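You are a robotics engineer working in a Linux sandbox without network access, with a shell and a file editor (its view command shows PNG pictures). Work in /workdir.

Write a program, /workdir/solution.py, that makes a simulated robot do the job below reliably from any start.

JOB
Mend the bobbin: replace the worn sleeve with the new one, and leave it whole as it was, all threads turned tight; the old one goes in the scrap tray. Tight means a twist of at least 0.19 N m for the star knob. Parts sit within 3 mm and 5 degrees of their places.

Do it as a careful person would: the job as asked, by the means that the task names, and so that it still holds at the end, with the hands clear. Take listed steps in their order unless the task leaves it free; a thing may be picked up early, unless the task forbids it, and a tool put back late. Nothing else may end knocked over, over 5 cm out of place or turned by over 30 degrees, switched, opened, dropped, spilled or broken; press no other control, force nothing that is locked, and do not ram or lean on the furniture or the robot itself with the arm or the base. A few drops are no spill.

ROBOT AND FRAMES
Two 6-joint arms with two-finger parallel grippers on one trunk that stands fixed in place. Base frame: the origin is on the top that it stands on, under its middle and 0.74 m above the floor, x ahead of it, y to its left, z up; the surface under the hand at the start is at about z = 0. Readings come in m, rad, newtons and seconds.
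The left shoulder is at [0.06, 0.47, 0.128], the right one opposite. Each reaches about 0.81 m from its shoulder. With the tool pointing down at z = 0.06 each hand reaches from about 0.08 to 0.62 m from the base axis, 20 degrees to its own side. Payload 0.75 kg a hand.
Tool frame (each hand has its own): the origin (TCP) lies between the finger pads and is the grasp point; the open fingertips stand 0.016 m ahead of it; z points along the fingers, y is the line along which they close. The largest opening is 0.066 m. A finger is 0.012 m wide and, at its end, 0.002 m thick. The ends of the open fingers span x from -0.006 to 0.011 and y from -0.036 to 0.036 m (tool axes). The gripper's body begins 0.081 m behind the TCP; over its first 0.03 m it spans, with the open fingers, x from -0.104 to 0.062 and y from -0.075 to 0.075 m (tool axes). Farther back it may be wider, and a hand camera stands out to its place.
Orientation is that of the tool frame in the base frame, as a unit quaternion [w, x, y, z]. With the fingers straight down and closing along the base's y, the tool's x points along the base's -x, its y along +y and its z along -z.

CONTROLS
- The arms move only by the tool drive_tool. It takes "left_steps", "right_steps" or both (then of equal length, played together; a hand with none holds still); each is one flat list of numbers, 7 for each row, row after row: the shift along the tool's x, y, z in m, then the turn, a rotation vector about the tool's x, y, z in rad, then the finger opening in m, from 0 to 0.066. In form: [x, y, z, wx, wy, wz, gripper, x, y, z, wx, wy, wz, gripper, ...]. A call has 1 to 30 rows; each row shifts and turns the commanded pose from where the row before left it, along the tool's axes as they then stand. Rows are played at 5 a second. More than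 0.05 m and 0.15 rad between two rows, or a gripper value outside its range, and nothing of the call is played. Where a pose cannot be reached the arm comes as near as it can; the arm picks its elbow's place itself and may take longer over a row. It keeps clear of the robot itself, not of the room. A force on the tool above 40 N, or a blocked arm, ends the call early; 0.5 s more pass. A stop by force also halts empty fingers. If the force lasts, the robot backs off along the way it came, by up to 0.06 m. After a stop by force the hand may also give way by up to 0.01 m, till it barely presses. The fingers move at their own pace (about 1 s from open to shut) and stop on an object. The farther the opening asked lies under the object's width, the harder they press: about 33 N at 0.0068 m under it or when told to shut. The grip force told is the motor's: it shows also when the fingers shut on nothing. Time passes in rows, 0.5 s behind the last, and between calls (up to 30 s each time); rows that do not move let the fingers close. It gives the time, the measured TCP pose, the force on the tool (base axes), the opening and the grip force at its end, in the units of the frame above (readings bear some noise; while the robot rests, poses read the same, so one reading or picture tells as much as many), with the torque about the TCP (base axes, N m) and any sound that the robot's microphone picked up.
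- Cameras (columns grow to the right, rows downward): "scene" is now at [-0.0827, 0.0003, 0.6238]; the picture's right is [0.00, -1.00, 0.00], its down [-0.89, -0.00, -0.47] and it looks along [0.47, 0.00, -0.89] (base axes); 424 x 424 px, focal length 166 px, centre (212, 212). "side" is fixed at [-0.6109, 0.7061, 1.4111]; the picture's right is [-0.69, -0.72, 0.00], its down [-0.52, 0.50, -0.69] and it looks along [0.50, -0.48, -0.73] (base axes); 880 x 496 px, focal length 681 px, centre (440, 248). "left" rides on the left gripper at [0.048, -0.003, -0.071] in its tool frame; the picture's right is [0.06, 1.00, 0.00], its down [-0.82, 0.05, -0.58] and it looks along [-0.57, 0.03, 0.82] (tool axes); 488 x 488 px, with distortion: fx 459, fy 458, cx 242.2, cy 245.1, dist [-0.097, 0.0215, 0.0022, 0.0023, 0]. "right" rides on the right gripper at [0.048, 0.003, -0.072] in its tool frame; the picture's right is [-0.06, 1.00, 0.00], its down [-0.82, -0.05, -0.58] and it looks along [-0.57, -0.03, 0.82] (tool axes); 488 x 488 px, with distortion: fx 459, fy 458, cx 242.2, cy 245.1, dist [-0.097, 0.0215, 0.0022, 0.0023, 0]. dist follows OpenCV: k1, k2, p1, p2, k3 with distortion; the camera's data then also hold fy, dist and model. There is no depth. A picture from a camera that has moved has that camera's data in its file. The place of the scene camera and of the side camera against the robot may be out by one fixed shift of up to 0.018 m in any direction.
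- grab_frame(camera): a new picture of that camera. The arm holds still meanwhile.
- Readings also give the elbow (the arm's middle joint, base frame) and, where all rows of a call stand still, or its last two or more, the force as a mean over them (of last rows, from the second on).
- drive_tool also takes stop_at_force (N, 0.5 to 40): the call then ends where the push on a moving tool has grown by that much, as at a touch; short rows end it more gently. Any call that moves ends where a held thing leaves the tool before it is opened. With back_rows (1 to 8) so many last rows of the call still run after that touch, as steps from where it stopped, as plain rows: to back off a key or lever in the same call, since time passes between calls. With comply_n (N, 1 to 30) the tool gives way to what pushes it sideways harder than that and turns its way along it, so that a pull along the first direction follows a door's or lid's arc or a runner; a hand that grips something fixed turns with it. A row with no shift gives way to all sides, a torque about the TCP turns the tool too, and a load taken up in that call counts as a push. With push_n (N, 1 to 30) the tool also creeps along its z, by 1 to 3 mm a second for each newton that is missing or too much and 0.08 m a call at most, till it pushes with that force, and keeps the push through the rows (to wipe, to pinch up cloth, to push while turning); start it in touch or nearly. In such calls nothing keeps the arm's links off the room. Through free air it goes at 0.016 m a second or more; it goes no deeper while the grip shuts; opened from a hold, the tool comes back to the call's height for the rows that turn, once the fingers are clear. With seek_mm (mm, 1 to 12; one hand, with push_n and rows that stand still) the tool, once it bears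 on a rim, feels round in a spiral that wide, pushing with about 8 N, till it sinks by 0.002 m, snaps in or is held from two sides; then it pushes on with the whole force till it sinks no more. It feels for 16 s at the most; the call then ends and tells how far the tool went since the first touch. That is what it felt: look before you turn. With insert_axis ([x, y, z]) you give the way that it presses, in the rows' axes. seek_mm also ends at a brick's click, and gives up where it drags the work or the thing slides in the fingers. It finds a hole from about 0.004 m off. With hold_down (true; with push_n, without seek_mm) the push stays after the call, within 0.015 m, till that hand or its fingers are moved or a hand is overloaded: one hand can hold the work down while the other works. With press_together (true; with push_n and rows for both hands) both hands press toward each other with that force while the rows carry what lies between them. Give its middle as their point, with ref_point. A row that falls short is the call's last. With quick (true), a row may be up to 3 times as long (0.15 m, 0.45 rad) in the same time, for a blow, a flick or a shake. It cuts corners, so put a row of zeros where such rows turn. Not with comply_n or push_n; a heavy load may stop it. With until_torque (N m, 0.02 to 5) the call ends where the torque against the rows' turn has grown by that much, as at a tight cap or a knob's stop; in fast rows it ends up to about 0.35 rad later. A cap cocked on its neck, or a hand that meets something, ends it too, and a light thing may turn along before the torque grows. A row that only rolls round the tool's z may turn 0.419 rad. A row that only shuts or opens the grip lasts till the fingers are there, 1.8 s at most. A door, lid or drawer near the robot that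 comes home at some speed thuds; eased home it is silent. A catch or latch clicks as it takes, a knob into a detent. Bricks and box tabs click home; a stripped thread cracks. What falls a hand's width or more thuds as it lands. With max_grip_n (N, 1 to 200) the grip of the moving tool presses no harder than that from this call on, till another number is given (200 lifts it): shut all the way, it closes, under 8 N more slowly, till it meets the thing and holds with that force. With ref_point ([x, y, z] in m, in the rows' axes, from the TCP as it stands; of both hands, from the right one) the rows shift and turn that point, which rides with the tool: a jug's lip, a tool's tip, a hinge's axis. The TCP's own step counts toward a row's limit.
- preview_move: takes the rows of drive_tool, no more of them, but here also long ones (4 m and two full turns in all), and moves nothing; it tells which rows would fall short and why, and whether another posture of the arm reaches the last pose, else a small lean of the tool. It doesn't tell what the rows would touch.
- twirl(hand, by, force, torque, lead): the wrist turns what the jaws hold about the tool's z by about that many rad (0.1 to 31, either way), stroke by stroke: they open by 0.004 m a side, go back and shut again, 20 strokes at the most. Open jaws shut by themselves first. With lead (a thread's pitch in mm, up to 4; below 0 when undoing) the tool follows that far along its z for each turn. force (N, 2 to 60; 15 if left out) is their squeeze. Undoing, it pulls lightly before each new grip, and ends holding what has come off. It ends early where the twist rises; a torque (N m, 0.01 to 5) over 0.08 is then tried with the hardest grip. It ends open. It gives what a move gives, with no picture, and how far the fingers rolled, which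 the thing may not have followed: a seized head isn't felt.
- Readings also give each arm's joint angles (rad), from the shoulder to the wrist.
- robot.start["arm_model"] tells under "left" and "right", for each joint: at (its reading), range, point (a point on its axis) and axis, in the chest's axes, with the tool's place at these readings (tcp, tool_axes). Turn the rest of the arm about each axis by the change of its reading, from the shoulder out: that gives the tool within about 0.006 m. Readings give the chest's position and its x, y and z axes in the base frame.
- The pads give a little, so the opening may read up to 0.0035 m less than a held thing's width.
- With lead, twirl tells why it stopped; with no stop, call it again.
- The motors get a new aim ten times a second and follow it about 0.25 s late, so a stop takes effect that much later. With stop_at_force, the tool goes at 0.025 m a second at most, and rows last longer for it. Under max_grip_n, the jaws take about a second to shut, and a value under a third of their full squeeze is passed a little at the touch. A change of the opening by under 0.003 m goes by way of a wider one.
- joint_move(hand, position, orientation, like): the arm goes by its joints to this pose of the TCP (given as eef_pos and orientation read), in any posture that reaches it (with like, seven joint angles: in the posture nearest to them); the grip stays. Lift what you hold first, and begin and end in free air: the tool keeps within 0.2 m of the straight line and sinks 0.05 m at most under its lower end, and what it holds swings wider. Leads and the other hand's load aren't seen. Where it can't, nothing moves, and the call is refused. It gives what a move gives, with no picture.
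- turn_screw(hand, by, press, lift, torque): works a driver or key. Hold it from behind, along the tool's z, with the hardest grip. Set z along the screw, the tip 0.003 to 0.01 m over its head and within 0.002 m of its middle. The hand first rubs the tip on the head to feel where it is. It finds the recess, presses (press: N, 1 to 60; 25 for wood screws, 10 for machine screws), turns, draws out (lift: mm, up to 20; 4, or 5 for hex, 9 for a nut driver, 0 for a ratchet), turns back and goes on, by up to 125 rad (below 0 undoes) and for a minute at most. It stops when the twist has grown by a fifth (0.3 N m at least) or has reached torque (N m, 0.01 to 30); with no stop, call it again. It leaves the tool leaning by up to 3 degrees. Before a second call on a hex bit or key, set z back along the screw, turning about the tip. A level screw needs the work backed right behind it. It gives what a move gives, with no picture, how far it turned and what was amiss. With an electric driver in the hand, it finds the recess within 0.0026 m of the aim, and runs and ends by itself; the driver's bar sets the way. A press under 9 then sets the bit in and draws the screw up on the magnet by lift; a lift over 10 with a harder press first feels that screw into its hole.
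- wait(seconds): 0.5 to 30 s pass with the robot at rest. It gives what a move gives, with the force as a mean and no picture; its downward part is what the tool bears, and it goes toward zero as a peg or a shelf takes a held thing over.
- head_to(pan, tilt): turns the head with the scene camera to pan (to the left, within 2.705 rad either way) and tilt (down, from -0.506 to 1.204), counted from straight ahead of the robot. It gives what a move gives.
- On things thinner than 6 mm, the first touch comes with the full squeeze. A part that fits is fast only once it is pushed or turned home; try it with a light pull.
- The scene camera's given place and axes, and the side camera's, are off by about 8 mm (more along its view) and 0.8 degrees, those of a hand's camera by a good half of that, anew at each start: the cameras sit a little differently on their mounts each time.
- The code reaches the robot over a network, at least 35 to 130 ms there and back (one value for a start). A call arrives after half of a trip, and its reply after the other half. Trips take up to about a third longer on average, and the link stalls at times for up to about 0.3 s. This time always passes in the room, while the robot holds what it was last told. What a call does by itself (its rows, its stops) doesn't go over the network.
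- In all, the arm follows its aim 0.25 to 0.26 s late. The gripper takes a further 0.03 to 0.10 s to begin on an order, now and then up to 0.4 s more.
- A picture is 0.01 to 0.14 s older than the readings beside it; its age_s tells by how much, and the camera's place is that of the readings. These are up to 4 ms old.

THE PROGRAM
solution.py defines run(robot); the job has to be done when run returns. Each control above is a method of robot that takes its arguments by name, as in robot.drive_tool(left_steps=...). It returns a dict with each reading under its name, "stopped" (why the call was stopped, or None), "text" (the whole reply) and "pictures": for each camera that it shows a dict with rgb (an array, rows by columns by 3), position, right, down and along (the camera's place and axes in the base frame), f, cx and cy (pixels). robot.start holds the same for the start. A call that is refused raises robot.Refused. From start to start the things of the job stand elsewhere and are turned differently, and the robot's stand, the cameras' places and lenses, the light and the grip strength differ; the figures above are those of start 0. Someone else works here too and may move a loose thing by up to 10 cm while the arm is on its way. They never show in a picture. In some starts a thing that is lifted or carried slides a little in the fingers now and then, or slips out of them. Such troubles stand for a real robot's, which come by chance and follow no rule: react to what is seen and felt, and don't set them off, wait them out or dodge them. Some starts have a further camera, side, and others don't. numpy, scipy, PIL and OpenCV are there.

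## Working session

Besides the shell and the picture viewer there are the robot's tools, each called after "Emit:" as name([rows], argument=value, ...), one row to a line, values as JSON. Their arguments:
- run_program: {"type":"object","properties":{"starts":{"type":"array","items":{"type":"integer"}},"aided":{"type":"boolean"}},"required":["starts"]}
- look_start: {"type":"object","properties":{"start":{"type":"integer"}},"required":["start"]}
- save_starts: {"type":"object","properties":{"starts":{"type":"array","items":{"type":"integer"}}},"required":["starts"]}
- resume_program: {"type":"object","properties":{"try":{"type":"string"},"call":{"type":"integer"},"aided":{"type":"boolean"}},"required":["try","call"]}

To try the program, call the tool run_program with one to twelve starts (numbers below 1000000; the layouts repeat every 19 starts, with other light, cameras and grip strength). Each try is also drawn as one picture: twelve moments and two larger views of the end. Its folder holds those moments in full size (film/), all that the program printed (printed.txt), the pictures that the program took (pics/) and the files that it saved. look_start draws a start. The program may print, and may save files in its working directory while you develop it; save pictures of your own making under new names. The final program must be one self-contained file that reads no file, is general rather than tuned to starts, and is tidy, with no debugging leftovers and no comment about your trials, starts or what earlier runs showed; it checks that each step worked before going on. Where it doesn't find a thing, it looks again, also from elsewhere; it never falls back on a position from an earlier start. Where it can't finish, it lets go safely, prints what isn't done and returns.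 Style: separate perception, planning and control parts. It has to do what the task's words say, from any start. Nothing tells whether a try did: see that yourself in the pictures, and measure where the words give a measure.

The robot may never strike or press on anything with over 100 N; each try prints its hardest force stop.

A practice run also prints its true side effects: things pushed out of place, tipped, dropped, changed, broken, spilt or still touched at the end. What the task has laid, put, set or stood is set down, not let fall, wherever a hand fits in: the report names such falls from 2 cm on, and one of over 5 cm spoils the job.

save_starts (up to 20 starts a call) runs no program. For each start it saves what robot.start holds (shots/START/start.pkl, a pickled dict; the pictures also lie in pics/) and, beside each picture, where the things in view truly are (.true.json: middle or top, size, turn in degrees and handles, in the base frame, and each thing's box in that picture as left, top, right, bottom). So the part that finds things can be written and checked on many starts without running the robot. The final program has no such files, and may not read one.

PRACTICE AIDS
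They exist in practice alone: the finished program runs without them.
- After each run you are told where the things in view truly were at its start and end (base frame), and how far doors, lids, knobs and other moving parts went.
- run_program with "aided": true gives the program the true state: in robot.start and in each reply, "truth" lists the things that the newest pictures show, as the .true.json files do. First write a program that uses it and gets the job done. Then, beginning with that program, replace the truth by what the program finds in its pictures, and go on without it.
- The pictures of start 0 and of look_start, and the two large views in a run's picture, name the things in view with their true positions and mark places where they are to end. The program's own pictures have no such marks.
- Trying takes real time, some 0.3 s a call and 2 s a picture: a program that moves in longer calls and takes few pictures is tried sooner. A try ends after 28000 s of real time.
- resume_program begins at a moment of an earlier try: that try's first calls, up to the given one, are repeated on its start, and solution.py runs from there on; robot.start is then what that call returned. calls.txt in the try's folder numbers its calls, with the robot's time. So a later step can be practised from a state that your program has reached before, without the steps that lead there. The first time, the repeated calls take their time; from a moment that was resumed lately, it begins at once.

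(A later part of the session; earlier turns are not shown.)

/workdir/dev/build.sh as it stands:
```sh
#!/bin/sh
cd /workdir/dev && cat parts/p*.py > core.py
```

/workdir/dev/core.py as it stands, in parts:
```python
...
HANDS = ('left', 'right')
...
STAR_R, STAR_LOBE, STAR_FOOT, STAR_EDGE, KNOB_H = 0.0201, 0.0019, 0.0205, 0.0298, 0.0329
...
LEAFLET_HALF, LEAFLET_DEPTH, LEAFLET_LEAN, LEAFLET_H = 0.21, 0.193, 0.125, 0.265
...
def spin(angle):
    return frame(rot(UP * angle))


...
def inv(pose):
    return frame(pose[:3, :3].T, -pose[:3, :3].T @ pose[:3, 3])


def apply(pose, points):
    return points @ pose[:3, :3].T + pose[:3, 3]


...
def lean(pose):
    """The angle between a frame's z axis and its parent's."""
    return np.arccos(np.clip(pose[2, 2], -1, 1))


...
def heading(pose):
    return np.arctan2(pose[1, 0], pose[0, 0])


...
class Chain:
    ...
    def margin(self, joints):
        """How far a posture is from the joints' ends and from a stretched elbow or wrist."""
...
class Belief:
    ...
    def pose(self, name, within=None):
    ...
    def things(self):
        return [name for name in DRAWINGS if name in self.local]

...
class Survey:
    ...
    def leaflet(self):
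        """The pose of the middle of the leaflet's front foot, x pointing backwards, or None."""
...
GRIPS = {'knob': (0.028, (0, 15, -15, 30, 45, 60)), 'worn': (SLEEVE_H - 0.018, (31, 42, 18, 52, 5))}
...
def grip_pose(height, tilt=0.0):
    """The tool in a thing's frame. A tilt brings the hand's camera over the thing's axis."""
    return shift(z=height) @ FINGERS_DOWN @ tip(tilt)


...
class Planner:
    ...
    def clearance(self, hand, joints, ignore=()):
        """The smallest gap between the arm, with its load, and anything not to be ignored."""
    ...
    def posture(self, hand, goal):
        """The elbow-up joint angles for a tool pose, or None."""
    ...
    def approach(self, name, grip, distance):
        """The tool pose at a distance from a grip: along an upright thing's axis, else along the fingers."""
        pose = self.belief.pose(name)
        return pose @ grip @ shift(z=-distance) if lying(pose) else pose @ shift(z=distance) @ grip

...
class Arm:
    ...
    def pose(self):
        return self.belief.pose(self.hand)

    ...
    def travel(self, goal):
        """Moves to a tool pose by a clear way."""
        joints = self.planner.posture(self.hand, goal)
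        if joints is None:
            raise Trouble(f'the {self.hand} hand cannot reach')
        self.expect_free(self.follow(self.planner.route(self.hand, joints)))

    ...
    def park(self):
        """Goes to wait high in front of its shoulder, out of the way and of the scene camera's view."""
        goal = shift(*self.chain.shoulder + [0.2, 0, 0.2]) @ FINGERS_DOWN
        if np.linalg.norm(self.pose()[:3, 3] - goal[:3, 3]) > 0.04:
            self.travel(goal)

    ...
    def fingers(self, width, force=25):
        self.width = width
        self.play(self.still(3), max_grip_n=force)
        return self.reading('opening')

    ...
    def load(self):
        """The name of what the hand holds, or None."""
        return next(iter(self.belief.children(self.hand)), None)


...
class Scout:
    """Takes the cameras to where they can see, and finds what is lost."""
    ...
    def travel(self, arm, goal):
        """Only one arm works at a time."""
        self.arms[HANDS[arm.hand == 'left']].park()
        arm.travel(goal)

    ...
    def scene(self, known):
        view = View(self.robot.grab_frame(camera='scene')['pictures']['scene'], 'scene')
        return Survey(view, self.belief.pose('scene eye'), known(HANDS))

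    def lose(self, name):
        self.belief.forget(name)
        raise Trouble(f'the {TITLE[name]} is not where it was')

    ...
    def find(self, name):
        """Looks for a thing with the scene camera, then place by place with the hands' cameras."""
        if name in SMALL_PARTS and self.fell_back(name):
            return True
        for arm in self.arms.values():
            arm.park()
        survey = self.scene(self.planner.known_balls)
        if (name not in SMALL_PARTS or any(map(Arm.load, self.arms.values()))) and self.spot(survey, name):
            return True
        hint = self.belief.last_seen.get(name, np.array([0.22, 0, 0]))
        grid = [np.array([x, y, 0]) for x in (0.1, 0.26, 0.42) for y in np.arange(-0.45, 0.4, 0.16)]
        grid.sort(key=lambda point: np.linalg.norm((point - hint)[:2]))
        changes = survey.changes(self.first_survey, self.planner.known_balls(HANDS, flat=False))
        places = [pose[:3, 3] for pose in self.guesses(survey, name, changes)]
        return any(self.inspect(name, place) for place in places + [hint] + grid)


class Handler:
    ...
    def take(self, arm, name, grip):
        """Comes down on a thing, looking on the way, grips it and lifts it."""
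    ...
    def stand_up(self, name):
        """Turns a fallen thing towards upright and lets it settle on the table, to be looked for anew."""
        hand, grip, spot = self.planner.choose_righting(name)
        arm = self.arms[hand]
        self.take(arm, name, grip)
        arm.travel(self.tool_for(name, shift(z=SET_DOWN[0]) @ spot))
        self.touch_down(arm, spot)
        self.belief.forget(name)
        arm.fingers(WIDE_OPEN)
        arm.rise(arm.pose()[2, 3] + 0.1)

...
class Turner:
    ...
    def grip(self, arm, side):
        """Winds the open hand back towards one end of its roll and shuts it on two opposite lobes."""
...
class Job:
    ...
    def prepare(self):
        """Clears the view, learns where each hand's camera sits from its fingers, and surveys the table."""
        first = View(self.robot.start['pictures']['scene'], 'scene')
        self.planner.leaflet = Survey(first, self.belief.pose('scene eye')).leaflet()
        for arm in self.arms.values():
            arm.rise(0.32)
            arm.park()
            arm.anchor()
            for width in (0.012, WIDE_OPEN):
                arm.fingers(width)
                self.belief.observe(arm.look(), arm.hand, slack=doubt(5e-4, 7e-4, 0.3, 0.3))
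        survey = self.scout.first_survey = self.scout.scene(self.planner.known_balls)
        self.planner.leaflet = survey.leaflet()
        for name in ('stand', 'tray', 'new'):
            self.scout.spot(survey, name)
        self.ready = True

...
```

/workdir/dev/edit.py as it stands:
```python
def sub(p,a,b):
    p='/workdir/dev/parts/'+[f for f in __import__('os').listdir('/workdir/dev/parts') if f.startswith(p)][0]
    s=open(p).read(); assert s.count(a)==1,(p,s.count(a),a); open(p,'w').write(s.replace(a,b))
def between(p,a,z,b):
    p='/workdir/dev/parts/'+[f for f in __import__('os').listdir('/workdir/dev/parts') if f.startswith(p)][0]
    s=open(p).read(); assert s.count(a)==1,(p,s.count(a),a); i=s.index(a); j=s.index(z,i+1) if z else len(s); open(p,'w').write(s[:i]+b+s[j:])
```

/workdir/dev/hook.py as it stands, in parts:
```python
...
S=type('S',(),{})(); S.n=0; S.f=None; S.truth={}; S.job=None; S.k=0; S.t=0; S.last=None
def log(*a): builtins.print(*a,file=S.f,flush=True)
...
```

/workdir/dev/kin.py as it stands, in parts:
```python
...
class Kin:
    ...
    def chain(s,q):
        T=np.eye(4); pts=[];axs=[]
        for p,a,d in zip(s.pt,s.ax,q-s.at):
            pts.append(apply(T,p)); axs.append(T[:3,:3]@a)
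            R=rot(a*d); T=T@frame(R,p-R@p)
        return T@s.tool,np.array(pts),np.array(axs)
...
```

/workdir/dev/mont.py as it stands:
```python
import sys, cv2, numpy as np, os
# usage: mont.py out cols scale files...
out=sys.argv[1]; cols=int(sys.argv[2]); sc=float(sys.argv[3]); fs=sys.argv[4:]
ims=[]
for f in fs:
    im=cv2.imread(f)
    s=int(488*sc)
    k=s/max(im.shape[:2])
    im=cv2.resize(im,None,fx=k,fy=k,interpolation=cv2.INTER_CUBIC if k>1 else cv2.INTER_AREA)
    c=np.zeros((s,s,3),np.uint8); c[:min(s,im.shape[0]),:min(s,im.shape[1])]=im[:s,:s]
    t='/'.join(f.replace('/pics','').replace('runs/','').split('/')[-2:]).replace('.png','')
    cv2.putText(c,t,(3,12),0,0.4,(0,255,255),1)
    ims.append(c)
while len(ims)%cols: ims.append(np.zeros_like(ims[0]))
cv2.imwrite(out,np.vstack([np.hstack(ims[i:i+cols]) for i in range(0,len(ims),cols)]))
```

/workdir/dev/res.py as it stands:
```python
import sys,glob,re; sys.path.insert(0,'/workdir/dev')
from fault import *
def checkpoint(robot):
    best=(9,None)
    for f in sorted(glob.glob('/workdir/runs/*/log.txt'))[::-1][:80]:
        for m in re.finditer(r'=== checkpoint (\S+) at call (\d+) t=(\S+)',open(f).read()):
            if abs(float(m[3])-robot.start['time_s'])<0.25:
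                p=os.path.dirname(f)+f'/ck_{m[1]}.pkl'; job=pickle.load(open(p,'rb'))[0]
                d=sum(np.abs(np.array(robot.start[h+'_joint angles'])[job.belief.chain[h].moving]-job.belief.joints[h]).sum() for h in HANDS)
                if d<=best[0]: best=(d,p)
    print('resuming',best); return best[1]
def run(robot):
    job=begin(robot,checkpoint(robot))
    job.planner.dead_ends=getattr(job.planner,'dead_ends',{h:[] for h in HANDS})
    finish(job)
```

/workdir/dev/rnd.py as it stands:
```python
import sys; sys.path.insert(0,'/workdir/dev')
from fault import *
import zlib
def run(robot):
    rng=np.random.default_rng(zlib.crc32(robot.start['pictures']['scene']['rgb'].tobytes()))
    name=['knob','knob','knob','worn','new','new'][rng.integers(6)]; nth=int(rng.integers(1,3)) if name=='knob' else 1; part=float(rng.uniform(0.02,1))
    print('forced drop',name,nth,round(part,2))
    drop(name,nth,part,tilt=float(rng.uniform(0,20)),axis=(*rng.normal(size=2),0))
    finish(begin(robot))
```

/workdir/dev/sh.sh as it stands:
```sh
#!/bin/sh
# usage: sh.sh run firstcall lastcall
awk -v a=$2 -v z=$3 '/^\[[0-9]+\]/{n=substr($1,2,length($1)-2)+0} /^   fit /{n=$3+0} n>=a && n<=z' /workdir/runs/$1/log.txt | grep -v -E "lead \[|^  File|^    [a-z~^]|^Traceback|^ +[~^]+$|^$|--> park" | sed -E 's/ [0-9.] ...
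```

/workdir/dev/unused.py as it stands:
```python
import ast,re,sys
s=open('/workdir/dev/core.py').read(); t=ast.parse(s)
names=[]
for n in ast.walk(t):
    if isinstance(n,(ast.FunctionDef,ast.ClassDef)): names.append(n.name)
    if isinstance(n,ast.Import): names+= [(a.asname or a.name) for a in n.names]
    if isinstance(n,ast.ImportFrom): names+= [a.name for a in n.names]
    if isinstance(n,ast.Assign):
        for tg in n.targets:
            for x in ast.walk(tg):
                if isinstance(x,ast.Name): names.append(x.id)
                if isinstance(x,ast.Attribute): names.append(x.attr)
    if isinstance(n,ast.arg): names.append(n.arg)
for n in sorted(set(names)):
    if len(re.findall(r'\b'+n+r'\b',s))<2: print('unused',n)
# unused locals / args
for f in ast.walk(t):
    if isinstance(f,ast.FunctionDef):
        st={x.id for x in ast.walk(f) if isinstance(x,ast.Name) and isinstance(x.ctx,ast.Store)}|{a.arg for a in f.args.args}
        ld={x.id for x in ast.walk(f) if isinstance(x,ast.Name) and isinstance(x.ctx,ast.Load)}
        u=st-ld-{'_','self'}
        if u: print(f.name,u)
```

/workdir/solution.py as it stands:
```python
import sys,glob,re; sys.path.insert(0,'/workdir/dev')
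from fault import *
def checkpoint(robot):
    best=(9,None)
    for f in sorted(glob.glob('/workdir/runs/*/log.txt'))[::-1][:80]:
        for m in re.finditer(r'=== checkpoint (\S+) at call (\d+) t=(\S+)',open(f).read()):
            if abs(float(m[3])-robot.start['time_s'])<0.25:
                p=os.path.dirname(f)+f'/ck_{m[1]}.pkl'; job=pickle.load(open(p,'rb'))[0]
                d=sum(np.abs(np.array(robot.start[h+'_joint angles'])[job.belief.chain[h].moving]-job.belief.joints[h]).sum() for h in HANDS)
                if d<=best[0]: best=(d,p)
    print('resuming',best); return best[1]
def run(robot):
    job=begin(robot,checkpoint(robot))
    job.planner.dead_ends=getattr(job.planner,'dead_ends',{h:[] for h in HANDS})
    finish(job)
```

```bash
cd /workdir; cp runs/054_start135/solution.py solution.py; grep -n "STEP" runs/057_start135/log.txt; sh dev/sh.sh 057_start135 30 50 200 | grep -v "^ fit" | head -60; ls runs/057_start135/fit | grep jpg | head -12
```

```text
2:STEP 01_stand_the_star_knob_up call 30
61:STEP 02_find_the_star_knob call 52
113:STEP 03_stand_the_star_knob_up call 58
179:STEP 04_find_the_star_knob call 85
233:STEP 05_scrap_the_worn_sleeve call 93
401:STEP 06_fit_the_new_sleeve call 142
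616:STEP 07_put_the_star_knob_back call 200
792:STEP 08_tighten_the_star_knob call 248
[31] t=345.2 right rows 30 sum [11.6 20.4 50.1] roll 1.98 g 0.066 -> [0.2934, -0.1478, 0.1274] j7 1.166 F [3.8, 9.8, -0.9] T [-0.13, 0.15, -0.09] op 0.066 0.1 
[32] t=349.8 right rows 20 sum [ 28.8 -16.7 43.2] roll 1.13 g 0.066 -> [0.2828, -0.1691, 0.0884] j7 2.456 F [-0.2, 1.2, 3.0] T [-0.16, 0.06, -0.14] op 0.066 0.0 
 knob: [ 0.3273 -0.2021 0.0237] tilt 99.00 yaw 115 | true [0.324, -0.201, 0.024] tilt 99 yaw 135.0
[34] t=352.5 right rows 6 sum [-1.5 1. 31.4] roll 0.01 g 0.066 -> [0.2986, -0.1827, 0.0657] j7 2.475 F [1.0, 0.2, 4.0] T [0.02, 0.08, -0.08] op 0.066 0.1 
 knob: [ 0.3272 -0.202 0.0237] tilt 98.99 yaw 115 | true [0.324, -0.201, 0.024] tilt 99 yaw 135.0
[36] t=354.6 right rows 3 sum [0.5 0.1 8.4] roll -0.00 g 0.066 -> [0.302, -0.1863, 0.0599] j7 2.482 F [0.7, 1.6, 2.8] T [-0.06, 0.05, -0.08] op 0.066 0.1 
[37] t=356.3 right rows 6 sum [ 0.7 0.9 36.8] roll -0.00 g 0.066 -> [0.3181, -0.1978, 0.0323] j7 2.506 F [-1.7, 2.5, 5.6] T [-0.2, 0.09, -0.14] op 0.0661 0.8 
[38] t=357.5 right rows 3 sum [-6.3 1.7 -2. ] roll 0.02 g 0.066 -> [0.3201, -0.203, 0.0303] j7 2.517 F [0.9, 5.7, -1.5] T [-0.14, 0.05, -0.16] op 0.0661 0.1 
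 knob: [ 0.3313 -0.1982 0.0241] tilt 98.99 yaw 118 | true [0.329, -0.198, 0.024] tilt 99 yaw 138.0
[40] t=360.6 right rows 3 sum [0. 0. 0.] roll 0.00 g 0.0 {'max_grip_n': 25} -> [0.3223, -0.2041, 0.0311] j7 2.524 F [2.8, 5.4, 0.7] T [-0.2, -0.08, -0.06] op 0.0317 24.6 
 knob: [ 0.3238 -0.1968 0.0245] tilt 99.79 yaw 115 | in right: [ 3.4 16.9 7.4] ax [-0. -1. -0.] | true [0.324, -0.2, 0.024] tilt 100 yaw 135.0
[42] t=363.3 right rows 6 sum [-21.1 7.8 -24.1] roll 0.01 g 0.0 -> [0.3225, -0.2061, 0.0584] j7 2.47 F [1.9, 1.5, -7.2] T [0.14, -0.03, 0.15] op 0.0317 24.7 
 knob: [ 0.3241 -0.1993 0.0523] tilt 99.81 yaw 115 | in right: [ 3.4 16.8 7.4] ax [ 0. -1. -0.] | true [0.324, -0.202, 0.052] tilt 100 yaw 135.0
--> travel [ 0.065 -0.089 0.079]
[44] t=371.6 right rows 30 sum [181.4 -72.4 -97.5] roll -0.49 g 0.0 -> [0.072, -0.0907, 0.0808] j7 2.1 F [0.0, -0.5, 2.3] T [-0.21, 0.04, -0.06] op 0.0317 24.7 
[45] t=372.3 right rows 1 sum [0. 0. 0.] roll 0.00 g 0.0 -> [0.072, -0.0908, 0.0807] j7 2.1 F [0.4, 0.6, 2.8] T [-0.21, 0.06, -0.03] op 0.0317 24.8 
--> touch_down right [ 0.068 -0.071 0.026]
 knob: [ 0.0652 -0.0835 0.0742] tilt 105.07 yaw 157 | in right: [ 3.7 16.8 8.9] ax [ 0.001 -1. -0.004] | true [0.067, -0.084, 0.074] tilt 105 yaw -151.0
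[47] t=375.2 right rows 7 sum [ 4.2 -13.6 39.2] roll 0.00 g 0.0 -> [0.07, -0.0947, 0.0391] j7 2.26 F [-0.6, 0.0, 3.1] T [-0.17, 0.0, -0.07] op 0.0317 24.8 
 knob: [ 0.0631 -0.0876 0.0325] tilt 105.17 yaw 156 | in right: [ 3.7 16.8 8.7] ax [-0.001 -1. -0.006] | true [0.065, -0.088, 0.032] tilt 105 yaw -159.0
[49] t=378.3 right rows 8 sum [ 2.2 -2. 13.1] roll 0.00 g 0.0 -> [0.0693, -0.0908, 0.0306] j7 2.274 F [-0.9, -5.6, 13.2] T [-0.4, 0.01, -0.06] op 0.0317 24.5 
 knob: [ 0.0624 -0.0835 0.0243] tilt 104.73 yaw 156 | in right: [ 3.8 16.9 8.8] ax [-0.002 -1. -0.02 ] | true [0.064, -0.084, 0.024] tilt 105 yaw -161.0
033_001_knob.jpg
033_002_knob.jpg
035_003_knob.jpg
035_004_knob.jpg
039_005_knob.jpg
039_006_knob.jpg
041_007_knob.jpg
041_008_knob.jpg
043_009_knob.jpg
043_010_knob.jpg
046_011_knob.jpg
046_012_knob.jpg
```

```bash
cd /workdir; d=runs/057_start135/fit; python3 dev/mont.py pics/m.png 3 0.6 $d/033_002_knob.jpg $d/035_004_knob.jpg $d/039_006_knob.jpg $d/041_008_knob.jpg $d/043_010_knob.jpg $d/046_012_knob.jpg
```

```text
(no output)
```

View /workdir/pics/m.png

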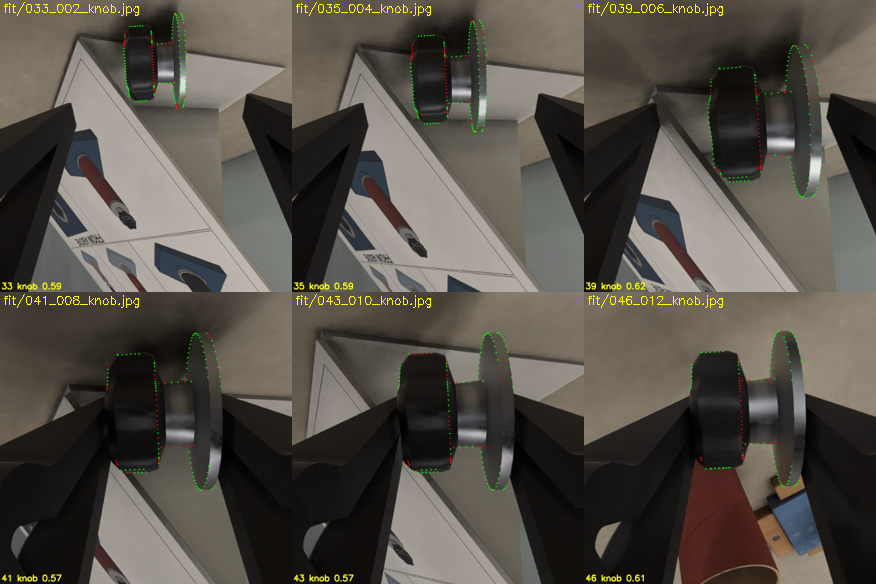

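```bash
cd /workdir; export OMP_NUM_THREADS=1 OPENBLAS_NUM_THREADS=1; python3 - <<'E'
import sys; sys.path.insert(0,'dev')
from edit import *
sub('p6','''    def lose(self, name):
''','''    def overview(self):
        """Surveys the table with both arms out of the way, and notes where the leaflet stands."""
        for arm in self.arms.values():
            arm.park()
        survey = self.scene(self.planner.known_balls)
        self.planner.leaflet = survey.leaflet()
        return survey

    def lose(self, name):
''')
sub('p6','''        for arm in self.arms.values():
            arm.park()
        survey = self.scene(self.planner.known_balls)
        if (name not''','''        survey = self.overview()
        if (name not''')
sub('p6','''        survey = self.scout.first_survey = self.scout.scene(self.planner.known_balls)
        self.planner.leaflet = survey.leaflet()
''','''        survey = self.scout.first_survey = self.scout.overview()
''')
E
bash dev/build.sh; cat >> dev/hook.py <<'E'
if hasattr(Scout,'overview'):
    _overview=Scout.overview
    def overview(self):
        old=self.planner.leaflet; s=_overview(self); new=self.planner.leaflet; t=S.truth.get('leaflet')
        f=lambda T: None if T is None else (apply(T,np.array([LEAFLET_DEPTH/2,0,0]))[:2].round(3).tolist(),round(np.degrees(heading(T))-90,1))
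        log('   LEAFLET',f(old),'->',f(new),'| true',t and (t['centre'],t['yaw']))
        return s
    Scout.overview=overview
E
cp dev/res.py solution.py
```

```text
(no output)
```

Emit:
resume_program(try="055_start135", call=135, aided=true)

```text
start 135: the program ran to its end; ended at 1081 s after 337 calls; force stops 0; side effects: none; picture: runs/058_start135/film.png
truly, at the start (base frame, m): new sleeve middle [0.162, -0.132, 0.044], turned -165.0 degrees; star knob middle [0.265, -0.03, 0.135], turned -90.0 degrees; worn sleeve middle [0.265, -0.03, 0.074], turned -90.0 degrees; drum scrap top [0.265, 0.2, 0.004], turned -87.0 degrees; bobbin stand middle [0.265, -0.03, 0.067], turned -90.0 degrees; scrap tray middle [0.265, 0.2, 0.018], turned -87.0 degrees; leaflet middle [0.414, -0.406, 0.133], turned -81.0 degrees
truly, at the end (base frame, m): new sleeve middle [0.264, -0.031, 0.074], turned 153.0 degrees; star knob middle [0.264, -0.031, 0.135], turned 148.0 degrees; worn sleeve middle [0.265, 0.204, 0.048], turned -117.0 degrees; drum scrap top [0.265, 0.2, 0.004], turned -87.0 degrees; leaflet middle [0.418, -0.426, 0.133], turned -81.0 degrees; scrap tray middle [0.265, 0.2, 0.018], turned -87.0 degrees
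resuming (np.float64(0.019419116620793188), '/workdir/runs/055_start135/ck_01_find_the_star_knob.pkl')
[call 44 t=377.6] Could not stand the star knob up this time: the right hand was stopped: stopped in row 25 (right hand): the held thing left the tool; the commanded pose is now the measured one
[call 360 t=1081.0] END The bobbin is mended.
```

```bash
cd /workdir; cp runs/054_start135/solution.py solution.py; grep "STEP\|LEAFLET" runs/058_start135/log.txt; sh dev/sh.sh 058_start135 31 45 200 | grep -v "^ fit" | head -40
```

```text
STEP 01_find_the_star_knob call 23
   LEAFLET ([0.402, -0.426], np.float64(-80.7)) -> ([0.412, -0.419], np.float64(-81.1)) | true ([0.414, -0.41, 0.133], -81.0)
STEP 02_stand_the_star_knob_up call 30
STEP 03_find_the_star_knob call 50
   LEAFLET ([0.412, -0.419], np.float64(-81.1)) -> ([0.414, -0.436], np.float64(-81.7)) | true ([0.418, -0.426, 0.133], -81.0)
STEP 04_stand_the_star_knob_up call 58
STEP 05_find_the_star_knob call 80
   LEAFLET ([0.414, -0.436], np.float64(-81.7)) -> ([0.415, -0.435], np.float64(-82.1)) | true ([0.418, -0.426, 0.133], -81.0)
STEP 06_stand_the_star_knob_up call 87
STEP 07_find_the_star_knob call 109
   LEAFLET ([0.415, -0.435], np.float64(-82.1)) -> ([0.415, -0.435], np.float64(-81.7)) | true ([0.418, -0.426, 0.133], -81.0)
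STEP 08_scrap_the_worn_sleeve call 115
STEP 09_fit_the_new_sleeve call 163
STEP 10_put_the_star_knob_back call 221
STEP 11_tighten_the_star_knob call 262
[31] t=351.5 right rows 30 sum [12.3 21.1 51. ] roll 1.98 g 0.066 -> [0.2931, -0.1486, 0.1278] j7 1.162 F [4.3, 9.9, 0.4] T [-0.13, 0.09, -0.11] op 0.0655 0.0 
[32] t=356.1 right rows 20 sum [ 29.4 -17.3 43.6] roll 1.13 g 0.066 -> [0.283, -0.1705, 0.0878] j7 2.464 F [0.1, 1.1, 3.1] T [-0.15, 0.1, -0.14] op 0.0655 0.1 
 knob: [ 0.3275 -0.2021 0.0237] tilt 99.07 yaw 115 | true [0.324, -0.201, 0.024] tilt 99 yaw 135.0
[34] t=358.9 right rows 5 sum [-0.8 1.9 30.2] roll -0.00 g 0.066 -> [0.2971, -0.1823, 0.0657] j7 2.48 F [-0.1, 1.3, 3.4] T [-0.14, 0.04, -0.13] op 0.0655 0.0 
 knob: [ 0.3274 -0.2019 0.0238] tilt 99.04 yaw 115 | true [0.324, -0.201, 0.024] tilt 99 yaw 135.0
[36] t=361.1 right rows 3 sum [-0.4 1.1 9.3] roll 0.00 g 0.066 -> [0.3026, -0.1862, 0.059] j7 2.484 F [0.7, 1.5, 2.8] T [-0.13, 0.01, -0.15] op 0.0655 0.1 
[37] t=362.8 right rows 6 sum [ 0.1 0.8 36. ] roll 0.00 g 0.066 -> [0.3178, -0.1985, 0.0326] j7 2.506 F [-0.4, 1.3, 4.2] T [-0.13, 0.06, -0.14] op 0.0656 0.3 
[38] t=364.0 right rows 3 sum [-5.8 2.5 -2.1] roll 0.02 g 0.066 -> [0.3205, -0.2021, 0.0314] j7 2.512 F [2.0, 6.9, -2.0] T [-0.12, 0.03, -0.11] op 0.0656 0.0 
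 knob: [ 0.3312 -0.198 0.0243] tilt 98.99 yaw 118 | true [0.329, -0.198, 0.024] tilt 99 yaw 138.0
[40] t=367.4 right rows 3 sum [0. 0. 0.] roll 0.00 g 0.0 {'max_grip_n': 25} -> [0.3231, -0.2035, 0.0313] j7 2.513 F [3.2, 4.2, -0.1] T [0.16, -0.06, 0.14] op 0.0313 24.2 
 knob: [ 0.3254 -0.1966 0.0242] tilt 100.31 yaw 117 | in right: [ 3.6 16.9 7.5] ax [ 0.007 -1. 0.013] | true [0.324, -0.199, 0.024] tilt 100 yaw 137.0
[42] t=370.3 right rows 6 sum [-20.9 8.1 -23.1] roll 0.01 g 0.0 -> [0.3238, -0.2062, 0.0586] j7 2.456 F [1.3, 1.2, -7.3] T [0.13, -0.05, 0.15] op 0.0313 24.0 
 knob: [ 0.3259 -0.1996 0.0515] tilt 100.07 yaw 116 | in right: [ 3.7 16.8 7.4] ax [ 0.008 -1. 0.013] | true [0.325, -0.202, 0.052] tilt 100 yaw 136.0
--> travel [ 0.417 -0.035 0.08 ]
[44] t=377.6 right rows 30 sum [ 27.9 180. -16.6] roll -0.39 g 0.0 -> [0.3956, -0.0752, 0.0868] j7 1.665 F [4.4, 7.2, -0.6] T [0.2, -0.08, 0.04] op 0.0 3.1 stopped in row 25 (right hand): the held thi
 >> stopped in row 25 (right hand): the held thing left the tool; the commanded pose is now the measured one
core.Trouble: the right hand was stopped: stopped in row 25 (right hand): the held thing left the tool; the commanded pose is now the measured one
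=== end 02_stand_the_star_knob_up cpu 8.0
!!! Could not stand the star knob up this time: the right hand was stopped: stopped in row 25 (right hand): the held thing left the tool; the commanded pose is now the measured one
--> recover 
[45] t=378.7 left rows 3 sum [0. 0. 0.] roll 0.00 g 0.066 {'max_grip_n': 25} -> [0.2585, 0.4712, 0.323] j7 0.002 F [0.7, -0.1, -0.2] T [0.0, 0.02, 0.02] op 0.0659 0.0 
```

```bash
cd /workdir; export OMP_NUM_THREADS=1 OPENBLAS_NUM_THREADS=1; python3 - <<'E'
import sys; sys.path.insert(0,'dev')
from edit import *
sub('p6','''        arm = self.arms[hand]
        self.take(arm, name, grip)
        arm.travel(''','''        arm, end_to_end = self.arms[hand], abs(grip[2, 1]) > 0.9
        if end_to_end:
            arm.fingers(KNOB_H + 0.016)
        self.take(arm, name, grip)
        arm.travel(''')
E
bash dev/build.sh; awk 'length>120' dev/core.py; python3 dev/unused.py; cp dev/rnd.py solution.py
```

```text
(no output)
```

Emit:
run_program(starts=[64,65,66,67,68,69,70,71,72,73,74,75], aided=true)

```text
start 64: the program ran to its end; ended at 722 s after 330 calls; force stops 0; side effects: none; picture: runs/059_start64/film.png
truly, at the start (base frame, m): new sleeve middle [0.109, -0.294, 0.044], turned -17.0 degrees; star knob middle [0.165, -0.08, 0.135], turned -90.0 degrees; worn sleeve middle [0.165, -0.08, 0.074], turned -90.0 degrees; drum scrap top [0.165, 0.15, 0.004], turned -87.0 degrees; leaflet middle [0.482, -0.392, 0.133], turned -84.0 degrees; leaflet middle [0.409, 0.83, 0.133], turned -90.0 degrees
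truly, at the end (base frame, m): new sleeve middle [0.165, -0.081, 0.074], turned -116.0 degrees; star knob middle [0.079, -0.349, 0.023], turned 26.0 degrees; worn sleeve middle [0.167, 0.156, 0.048], turned -127.0 degrees; drum scrap top [0.165, 0.15, 0.004], turned -87.0 degrees; leaflet middle [0.482, -0.392, 0.133], turned -84.0 degrees
forced drop knob 2 0.67
[call 226 t=478.2] Could not put the star knob back this time: forced drop
[call 239 t=522.3] Could not stand the star knob up this time: the right hand was stopped: it can go no farther
[call 246 t=536.9] Could not stand the star knob up this time: the right hand was stopped: it can go no farther
[call 253 t=552.5] Could not stand the star knob up this time: the right hand was stopped: it can go no farther
[call 262 t=571.0] Could not stand the star knob up this time: the right hand was stopped: it can go no farther
[call 276 t=599.1] Could not stand the star knob up this time: the right hand was stopped: it can go no farther
[call 289 t=623.3] Could not stand the star knob up this time: the right hand was stopped: it can go no farther
[call 299 t=645.1] Could not stand the star knob up this time: the right hand was stopped: it can go no farther
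[call 315 t=678.1] Could not stand the star knob up this time: the right hand was stopped: it can go no farther
[call 323 t=701.6] Could not stand the star knob up this time: the right hand was stopped: it can go no farther
[call 330 t=721.7] END Not done: stand the star knob up, put the star knob back, tighten the star knob.

start 65: the program ran to its end; ended at 713 s after 354 calls; force stops 0; side effects: none; picture: runs/059_start65/film.png
truly, at the start (base frame, m): new sleeve middle [0.234, -0.214, 0.044], turned 86.0 degrees; star knob middle [0.165, -0.08, 0.135], turned -90.0 degrees; worn sleeve middle [0.165, -0.08, 0.074], turned -90.0 degrees; drum scrap top [0.165, 0.15, 0.004], turned -87.0 degrees; leaflet middle [0.502, -0.414, 0.133], turned -109.0 degrees; bobbin stand middle [0.165, -0.08, 0.067], turned -90.0 degrees; leaflet middle [0.409, 0.83, 0.133], turned -90.0 degrees
truly, at the end (base frame, m): new sleeve middle [0.165, -0.079, 0.074], turned 45.0 degrees; star knob middle [0.165, -0.079, 0.135], turned 143.0 degrees; worn sleeve middle [0.154, 0.159, 0.048], turned -138.0 degrees; drum scrap top [0.165, 0.15, 0.004], turned -87.0 degrees; leaflet middle [0.502, -0.414, 0.133], turned -109.0 degrees
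forced drop knob 1 0.05
[call 89 t=214.1] Could not put the star knob aside this time: forced drop
[call 354 t=713.4] END The bobbin is mended.

start 66: the program ran to its end; ended at 686 s after 332 calls; force stops 0; side effects: drum sleeve old was dropped, not set down; picture: runs/059_start66/film.png
truly, at the start (base frame, m): new sleeve middle [0.305, -0.172, 0.044], turned 135.0 degrees; star knob middle [0.165, -0.08, 0.135], turned -90.0 degrees; worn sleeve middle [0.165, -0.08, 0.074], turned -90.0 degrees; drum scrap top [0.165, 0.15, 0.004], turned -87.0 degrees; leaflet middle [0.445, -0.468, 0.133], turned -79.0 degrees; bobbin stand middle [0.165, -0.08, 0.067], turned -90.0 degrees; leaflet middle [0.409, 0.83, 0.133], turned -90.0 degrees
truly, at the end (base frame, m): new sleeve middle [0.165, -0.08, 0.074], turned 43.0 degrees; star knob middle [0.165, -0.08, 0.135], turned 23.0 degrees; worn sleeve middle [0.16, 0.175, 0.032], turned -172.0 degrees; drum scrap top [0.165, 0.15, 0.004], turned -87.0 degrees; leaflet middle [0.445, -0.468, 0.133], turned -79.0 degrees
forced drop worn 1 0.55
[call 131 t=307.2] Could not scrap the worn sleeve this time: forced drop
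[call 332 t=685.5] END The bobbin is mended.

start 67: the program ran to its end; ended at 1021 s after 457 calls; force stops 0; side effects: none; picture: runs/059_start67/film.png
truly, at the start (base frame, m): new sleeve middle [0.151, -0.173, 0.044], turned 24.0 degrees; star knob middle [0.215, -0.03, 0.135], turned -90.0 degrees; worn sleeve middle [0.215, -0.03, 0.074], turned -90.0 degrees; drum scrap top [0.215, 0.2, 0.004], turned -87.0 degrees; leaflet middle [0.434, -0.336, 0.133], turned -78.0 degrees; bobbin stand middle [0.215, -0.03, 0.067], turned -90.0 degrees; scrap tray middle [0.215, 0.2, 0.018], turned -87.0 degrees
truly, at the end (base frame, m): new sleeve middle [0.215, -0.03, 0.074], turned -56.0 degrees; star knob middle [0.215, -0.03, 0.135], turned 99.0 degrees; worn sleeve middle [0.22, 0.208, 0.048], turned -130.0 degrees; drum scrap top [0.215, 0.2, 0.004], turned -87.0 degrees; leaflet middle [0.434, -0.336, 0.133], turned -78.0 degrees; scrap tray middle [0.215, 0.2, 0.018], turned -87.0 degrees
forced drop knob 1 0.61
[call 97 t=226.9] Could not put the star knob aside this time: forced drop
[call 225 t=504.5] Could not put the star knob back this time: the right hand was stopped: stopped in row 9 (right hand): the held thing left the tool; the commanded pose is now the measured one
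[call 310 t=736.1] Could not put the star knob back this time: the right hand was stopped: stopped in row 6 (right hand): the held thing left the tool; the commanded pose is now the measured one
[call 457 t=1021.1] END The bobbin is mended.

start 68: the program ran to its end; ended at 689 s after 344 calls; force stops 0; side effects: none; picture: runs/059_start68/film.png
truly, at the start (base frame, m): new sleeve middle [0.254, -0.41, 0.044], turned 130.0 degrees; star knob middle [0.265, -0.08, 0.135], turned -90.0 degrees; worn sleeve middle [0.265, -0.08, 0.074], turned -90.0 degrees; drum scrap top [0.265, 0.15, 0.004], turned -87.0 degrees; leaflet middle [0.546, -0.404, 0.133], turned -84.0 degrees; bobbin stand middle [0.265, -0.08, 0.067], turned -90.0 degrees
truly, at the end (base frame, m): new sleeve middle [0.266, -0.079, 0.074], turned 70.0 degrees; star knob middle [0.266, -0.079, 0.135], turned -30.0 degrees; worn sleeve middle [0.265, 0.152, 0.048], turned -78.0 degrees; drum scrap top [0.265, 0.15, 0.004], turned -87.0 degrees; leaflet middle [0.546, -0.404, 0.133], turned -84.0 degrees
forced drop knob 1 0.85
[call 97 t=224.0] Could not put the star knob aside this time: forced drop
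[call 344 t=689.2] END The bobbin is mended.

start 69: the program ran to its end; ended at 902 s after 406 calls; force stops 0; side effects: none; picture: runs/059_start69/film.png
truly, at the start (base frame, m): new sleeve middle [0.266, -0.363, 0.044], turned -160.0 degrees; star knob middle [0.215, -0.13, 0.135], turned -90.0 degrees; worn sleeve middle [0.215, -0.13, 0.074], turned -90.0 degrees; drum scrap top [0.215, 0.1, 0.004], turned -87.0 degrees; leaflet middle [0.486, -0.447, 0.133], turned -109.0 degrees; bobbin stand middle [0.215, -0.13, 0.067], turned -90.0 degrees; leaflet middle [0.459, 0.78, 0.133], turned -90.0 degrees
truly, at the end (base frame, m): new sleeve middle [0.215, -0.13, 0.074], turned -88.0 degrees; star knob middle [0.215, -0.13, 0.135], turned -51.0 degrees; worn sleeve middle [0.217, 0.107, 0.048], turned 69.0 degrees; drum scrap top [0.215, 0.1, 0.004], turned -87.0 degrees; leaflet middle [0.486, -0.447, 0.133], turned -109.0 degrees; leaflet middle [0.459, 0.78, 0.133], turned -90.0 degrees
forced drop worn 1 0.22
[call 119 t=274.8] Could not scrap the worn sleeve this time: forced drop
[call 149 t=363.4] Could not stand the worn sleeve up this time: the right hand was stopped: stopped in row 1 (right hand): the held thing left the tool; the commanded pose is now the measured one
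[call 406 t=902.4] END The bobbin is mended.

start 70: the program ran to its end; ended at 818 s after 333 calls; force stops 0; side effects: none; picture: runs/059_start70/film.png
truly, at the start (base frame, m): new sleeve middle [0.109, -0.222, 0.044], turned 58.0 degrees; star knob middle [0.165, 0.02, 0.135], turned -90.0 degrees; worn sleeve middle [0.165, 0.02, 0.074], turned -90.0 degrees; drum scrap top [0.165, 0.25, 0.004], turned -87.0 degrees; leaflet middle [0.337, -0.335, 0.133], turned -84.0 degrees; bobbin stand middle [0.165, 0.02, 0.067], turned -90.0 degrees; scrap tray middle [0.165, 0.25, 0.018], turned -87.0 degrees
truly, at the end (base frame, m): new sleeve middle [0.165, 0.02, 0.074], turned -53.0 degrees; star knob middle [0.168, 0.233, 0.027], turned -95.0 degrees; worn sleeve middle [0.221, 0.242, 0.048], turned -115.0 degrees; drum scrap top [0.199, 0.228, 0.004], turned -106.0 degrees; leaflet middle [0.337, -0.335, 0.133], turned -84.0 degrees; scrap tray middle [0.199, 0.228, 0.018], turned -106.0 degrees
forced drop knob 2 0.91
[call 241 t=518.7] Could not put the star knob back this time: forced drop
[call 266 t=588.6] Could not stand the star knob up this time: the grip on the star knob failed
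[call 272 t=598.0] Could not stand the star knob up this time: the star knob is not where it was
[call 301 t=752.7] Could not stand the star knob up this time: no hand can stand the star knob up
[call 306 t=775.2] Could not stand the star knob up this time: no hand can stand the star knob up
[call 310 t=779.8] Could not stand the star knob up this time: no hand can stand the star knob up
[call 314 t=784.3] Could not stand the star knob up this time: no hand can stand the star knob up
[call 318 t=789.0] Could not stand the star knob up this time: no hand can stand the star knob up
[call 322 t=793.7] Could not stand the star knob up this time: no hand can stand the star knob up
[call 326 t=798.3] Could not stand the star knob up this time: no hand can stand the star knob up
[call 333 t=818.5] END Not done: stand the star knob up, put the star knob back, tighten the star knob.

start 71: the program ran to its end; ended at 538 s after 257 calls; force stops 0; side effects: none; picture: runs/059_start71/film.png
truly, at the start (base frame, m): new sleeve middle [0.066, -0.152, 0.044], turned 100.0 degrees; star knob middle [0.215, -0.13, 0.135], turned -90.0 degrees; worn sleeve middle [0.215, -0.13, 0.074], turned -90.0 degrees; drum scrap top [0.215, 0.1, 0.004], turned -87.0 degrees; leaflet middle [0.421, -0.419, 0.133], turned -85.0 degrees; leaflet middle [0.459, 0.78, 0.133], turned -90.0 degrees; bobbin stand middle [0.215, -0.13, 0.067], turned -90.0 degrees
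truly, at the end (base frame, m): new sleeve middle [0.215, -0.129, 0.074], turned 31.0 degrees; star knob middle [0.318, -0.098, 0.016], turned -76.0 degrees; worn sleeve middle [0.213, 0.105, 0.048], turned -30.0 degrees; drum scrap top [0.215, 0.1, 0.004], turned -87.0 degrees; leaflet middle [0.421, -0.419, 0.133], turned -85.0 degrees; leaflet middle [0.459, 0.78, 0.133], turned -90.0 degrees; bobbin stand middle [0.215, -0.13, 0.067], turned -90.0 degrees
forced drop knob 1 0.68
[call 99 t=230.9] Could not put the star knob aside this time: forced drop
[call 150 t=347.9] Could not fit the new sleeve this time: the new sleeve is not where it was
[call 218 t=475.4] Could not put the star knob back this time: no hand reaches the star knob
[call 223 t=484.2] Could not put the star knob back this time: no hand reaches the star knob
[call 227 t=489.5] Could not put the star knob back this time: no hand reaches the star knob
[call 231 t=494.5] Could not put the star knob back this time: no hand reaches the star knob
[call 235 t=499.5] Could not put the star knob back this time: no hand reaches the star knob
[call 239 t=504.4] Could not put the star knob back this time: no hand reaches the star knob
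[call 243 t=509.5] Could not put the star knob back this time: no hand reaches the star knob
[call 247 t=514.6] Could not put the star knob back this time: no hand reaches the star knob
[call 251 t=519.7] Could not put the star knob back this time: no hand reaches the star knob
[call 257 t=537.5] END Not done: put the star knob back, tighten the star knob.

start 72: the program ran to its end; ended at 850 s after 390 calls; force stops 0; side effects: none; picture: runs/059_start72/film.png
truly, at the start (base frame, m): new sleeve middle [0.368, -0.192, 0.044], turned 102.0 degrees; star knob middle [0.215, -0.03, 0.135], turned -90.0 degrees; worn sleeve middle [0.215, -0.03, 0.074], turned -90.0 degrees; drum scrap top [0.215, 0.2, 0.004], turned -87.0 degrees; bobbin stand middle [0.215, -0.03, 0.067], turned -90.0 degrees; scrap tray middle [0.215, 0.2, 0.018], turned -87.0 degrees; leaflet middle [0.555, -0.394, 0.133], turned -89.0 degrees
truly, at the end (base frame, m): new sleeve middle [0.215, -0.031, 0.074], turned -43.0 degrees; star knob middle [0.214, -0.031, 0.135], turned 39.0 degrees; worn sleeve middle [0.225, 0.203, 0.048], turned -130.0 degrees; drum scrap top [0.215, 0.2, 0.004], turned -87.0 degrees; leaflet middle [0.555, -0.394, 0.133], turned -89.0 degrees; scrap tray middle [0.215, 0.2, 0.018], turned -87.0 degrees
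forced drop new 1 0.7
[call 167 t=403.3] Could not fit the new sleeve this time: forced drop
[call 390 t=849.7] END The bobbin is mended.

start 73: the program ran to its end; ended at 780 s after 365 calls; force stops 0; side effects: none; picture: runs/059_start73/film.png
truly, at the start (base frame, m): new sleeve middle [0.209, -0.24, 0.044], turned -27.0 degrees; star knob middle [0.215, -0.03, 0.135], turned -90.0 degrees; worn sleeve middle [0.215, -0.03, 0.074], turned -90.0 degrees; drum scrap top [0.215, 0.2, 0.004], turned -87.0 degrees; bobbin stand middle [0.215, -0.03, 0.067], turned -90.0 degrees; scrap tray middle [0.215, 0.2, 0.018], turned -87.0 degrees; leaflet middle [0.519, -0.373, 0.133], turned -75.0 degrees
truly, at the end (base frame, m): new sleeve middle [0.214, -0.029, 0.074], turned -105.0 degrees; star knob middle [0.215, -0.029, 0.135], turned 128.0 degrees; worn sleeve middle [0.221, 0.206, 0.048], turned -130.0 degrees; drum scrap top [0.215, 0.2, 0.004], turned -87.0 degrees; leaflet middle [0.519, -0.373, 0.133], turned -75.0 degrees; scrap tray middle [0.215, 0.2, 0.018], turned -87.0 degrees
forced drop new 1 0.12
[call 163 t=398.4] Could not fit the new sleeve this time: forced drop
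[call 365 t=779.5] END The bobbin is mended.

start 74: the program ran to its end; ended at 969 s after 436 calls; force stops 0; side effects: none; picture: runs/059_start74/film.png
truly, at the start (base frame, m): new sleeve middle [0.138, -0.171, 0.044], turned -14.0 degrees; star knob middle [0.215, -0.03, 0.135], turned -90.0 degrees; worn sleeve middle [0.215, -0.03, 0.074], turned -90.0 degrees; drum scrap top [0.215, 0.2, 0.004], turned -87.0 degrees; leaflet middle [0.411, -0.323, 0.133], turned -87.0 degrees; bobbin stand middle [0.215, -0.03, 0.067], turned -90.0 degrees; scrap tray middle [0.215, 0.2, 0.018], turned -87.0 degrees
truly, at the end (base frame, m): new sleeve middle [0.215, -0.029, 0.074], turned -85.0 degrees; star knob middle [0.215, -0.029, 0.135], turned 143.0 degrees; worn sleeve middle [0.217, 0.205, 0.048], turned -21.0 degrees; drum scrap top [0.215, 0.2, 0.004], turned -87.0 degrees; leaflet middle [0.411, -0.323, 0.133], turned -87.0 degrees; scrap tray middle [0.215, 0.2, 0.018], turned -87.0 degrees
forced drop worn 1 0.22
[call 141 t=342.4] Could not scrap the worn sleeve this time: forced drop
[call 166 t=441.0] Could not stand the worn sleeve up this time: the worn sleeve is not where it was
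[call 436 t=968.6] END The bobbin is mended.

start 75: the program ran to its end; ended at 925 s after 434 calls; force stops 0; side effects: none; picture: runs/059_start75/film.png
truly, at the start (base frame, m): new sleeve middle [0.11, -0.229, 0.044], turned -115.0 degrees; star knob middle [0.265, -0.08, 0.135], turned -90.0 degrees; worn sleeve middle [0.265, -0.08, 0.074], turned -90.0 degrees; drum scrap top [0.265, 0.15, 0.004], turned -87.0 degrees; bobbin stand middle [0.265, -0.08, 0.067], turned -90.0 degrees; scrap tray middle [0.265, 0.15, 0.018], turned -87.0 degrees; leaflet middle [0.474, -0.44, 0.133], turned -74.0 degrees
truly, at the end (base frame, m): new sleeve middle [0.266, -0.079, 0.074], turned -41.0 degrees; star knob middle [0.265, -0.079, 0.135], turned -110.0 degrees; worn sleeve middle [0.265, 0.151, 0.048], turned -64.0 degrees; drum scrap top [0.265, 0.15, 0.004], turned -87.0 degrees; leaflet middle [0.474, -0.44, 0.133], turned -74.0 degrees
forced drop knob 1 0.7
[call 94 t=216.8] Could not put the star knob aside this time: forced drop
[call 434 t=925.0] END The bobbin is mended.
```

```bash
cd /workdir; cp runs/054_start135/solution.py solution.py; grep "STEP" runs/059_start71/log.txt | head -12; sh dev/sh.sh 059_start71 100 118 200 | grep -v "^ fit" | tail -14; export OMP_NUM_THREADS=1 OPENBLAS_NUM_THREADS=1; cat > dev/t_71.py <<'E'
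import sys,builtins,time,glob; sys.path.insert(0,'/workdir/dev')
import hook,pickle
from core import *
print=builtins.print
np.set_printoptions(precision=3,suppress=True,linewidth=200)
job=pickle.load(open(sorted(glob.glob('runs/059_start71/ck_*put_the_star_knob_back.pkl'))[0],'rb'))[0]
b,p=job.belief,job.planner
for n in b.things(): print(n,b.parent[n],b.pose(n)[:3,3],np.degrees(lean(b.pose(n))).round(1),np.degrees(heading(b.pose(n))).round())
print(p.leaflet[:3,3],(inv(p.leaflet)@b.pose('knob'))[:3,3])
for hand in HANDS:
  for tilt in GRIPS['knob'][1]:
    row=[]
    for a in np.radians(np.arange(30,360,60)):
        g=spin(a)@grip_pose(0.028,tilt); o=[]
        for z in (0.07,0):
            T=p.approach('knob',g,z); j=p.posture(hand,T)
            o.append((-1,-1) if j is None else (b.chain[hand].margin(j),p.clearance(hand,j,('knob','table','other arm'))))
        row.append(np.min(o,0).round(3).tolist())
    print(hand,tilt,row)
E
python3 dev/t_71.py
```

```text
STEP 01_survey_the_table call 0
STEP 02_unscrew_the_star_knob call 15
STEP 03_put_the_star_knob_aside call 93
STEP 04_find_the_star_knob call 105
STEP 05_scrap_the_worn_sleeve call 111
STEP 06_fit_the_new_sleeve call 146
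STEP 07_find_the_new_sleeve call 155
STEP 08_fit_the_new_sleeve call 161
STEP 09_put_the_star_knob_back call 218
STEP 10_put_the_star_knob_back call 223
STEP 11_put_the_star_knob_back call 227
STEP 12_put_the_star_knob_back call 231
STEP 05_scrap_the_worn_sleeve call 111
--> fetch worn tray 0.004 (0.05, 0)
--> study_bobbin right
--> take right worn [0. 0. 0.07]
--> travel [ 0.217 -0.132 0.175]
[112] t=272.4 right rows 18 sum [-36.6 98.7 -11.7] roll -0.14 g 0.066 -> [0.2132, -0.1291, 0.1717] j7 -1.021 F [2.9, 11.3, 1.0] T [-0.26, -0.01, -0.05] op 0.0657 0.0 
 stand: [ 0.2175 -0.1317 0.0666] tilt 0.03 yaw -0 | true [0.215, -0.13, 0.067] tilt 0 yaw -90.0
 worn: [ 0.2174 -0.1319 0.0741] tilt 0.06 yaw -0 | in stand: [-0.1 -0.2 30. ] ax [-0. 0.001 1. ] | true [0.215, -0.13, 0.074] tilt 0 yaw -90.0
[114] t=275.8 right rows 6 sum [-17. 0.5 32.4] roll -0.01 g 0.066 -> [0.2137, -0.1311, 0.1433] j7 -0.976 F [-0.4, 0.4, 5.1] T [-0.19, 0.08, -0.11] op 0.0657 0.0 
 stand: [ 0.2173 -0.1317 0.0665] tilt 0.02 yaw -1 | true [0.215, -0.13, 0.067] tilt 0 yaw -90.0
 worn: [ 0.2172 -0.1318 0.074 ] tilt 0.06 yaw -1 | in stand: [-0.1 -0.2 29.9] ax [-0. 0.001 1. ] | true [0.215, -0.13, 0.074] tilt 0 yaw -90.0
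[116] t=278.4 right rows 4 sum [-6.9 0.7 9. ] roll -0.00 g 0.066 -> [0.2137, -0.1298, 0.1327] j7 -0.965 F [0.4, 0.7, 2.8] T [-0.26, -0.04, -0.07] op 0.0657 0.1 
[117] t=279.6 right rows 3 sum [ 3.1 1.3 -5.4] roll 0.01 g 0.066 -> [0.213, -0.1305, 0.1311] j7 -0.96 F [1.2, 8.3, 0.1] T [-0.23, -0.02, -0.02] op 0.0657 0.1 
[118] t=281.4 right rows 6 sum [-19.7 0.2 35.7] roll -0.01 g 0.066 -> [0.2125, -0.1314, 0.0979] j7 -0.916 F [0.6, 0.7, 3.4] T [-0.23, 0.1, -0.13] op 0.0657 0.1 
stand None [ 0.217 -0.131  0.   ] 0.1 -0.0
knob None [ 0.321 -0.101 -0.001] 0.0 13.0
tray None [0.219 0.099 0.   ] 0.0 3.0
worn None [0.218 0.104 0.004] 0.1 60.0
new stand [ 0.217 -0.131  0.029] 0.2 -69.0
[ 0.329 -0.435  0.   ] [ 0.026  0.334 -0.001]
left 0 [[-1, -1], [-1, -1], [-1, -1], [-1, -1], [-1, -1], [-1, -1]]
left 15 [[-1, -1], [-0.003, -0.004], [-1.0, -1.0], [-1, -1], [-1, -1], [-1, -1]]
left -15 [[-1, -1], [-1, -1], [-1, -1], [-1, -1], [-0.009, -0.006], [-1.0, -1.0]]
left 30 [[-1, -1], [0.216, -0.003], [0.239, -0.039], [-1, -1], [-1, -1], [-1, -1]]
left 45 [[-1.0, -1.0], [0.158, -0.015], [0.364, -0.05], [-1, -1], [-1, -1], [-1, -1]]
left 60 [[-0.008, 0.001], [0.087, -0.024], [0.347, -0.042], [-1, -1], [-1, -1], [-1, -1]]
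right 0 [[0.754, -0.002], [0.755, -0.006], [0.755, -0.028], [0.112, -0.028], [0.755, -0.006], [0.755, -0.003]]
right 15 [[0.574, -0.002], [0.636, -0.004], [0.783, -0.044], [0.175, -0.052], [0.707, -0.016], [0.688, -0.002]]
right -15 [[0.561, -0.025], [0.708, -0.006], [0.688, -0.006], [0.08, -0.003], [0.62, -0.006], [0.783, -0.03]]
right 30 [[0.215, -0.002], [0.425, -0.003], [0.768, -0.039], [0.192, -0.036], [0.585, -0.037], [0.59, -0.009]]
right 45 [[-0.21, -0.001], [0.178, -0.015], [0.711, -0.05], [0.077, -0.054], [0.621, -0.058], [0.469, -0.025]]
right 60 [[-1, -1], [-0.047, -0.024], [0.617, -0.043], [0.255, -0.051], [0.762, -0.075], [0.315, -0.057]]
```

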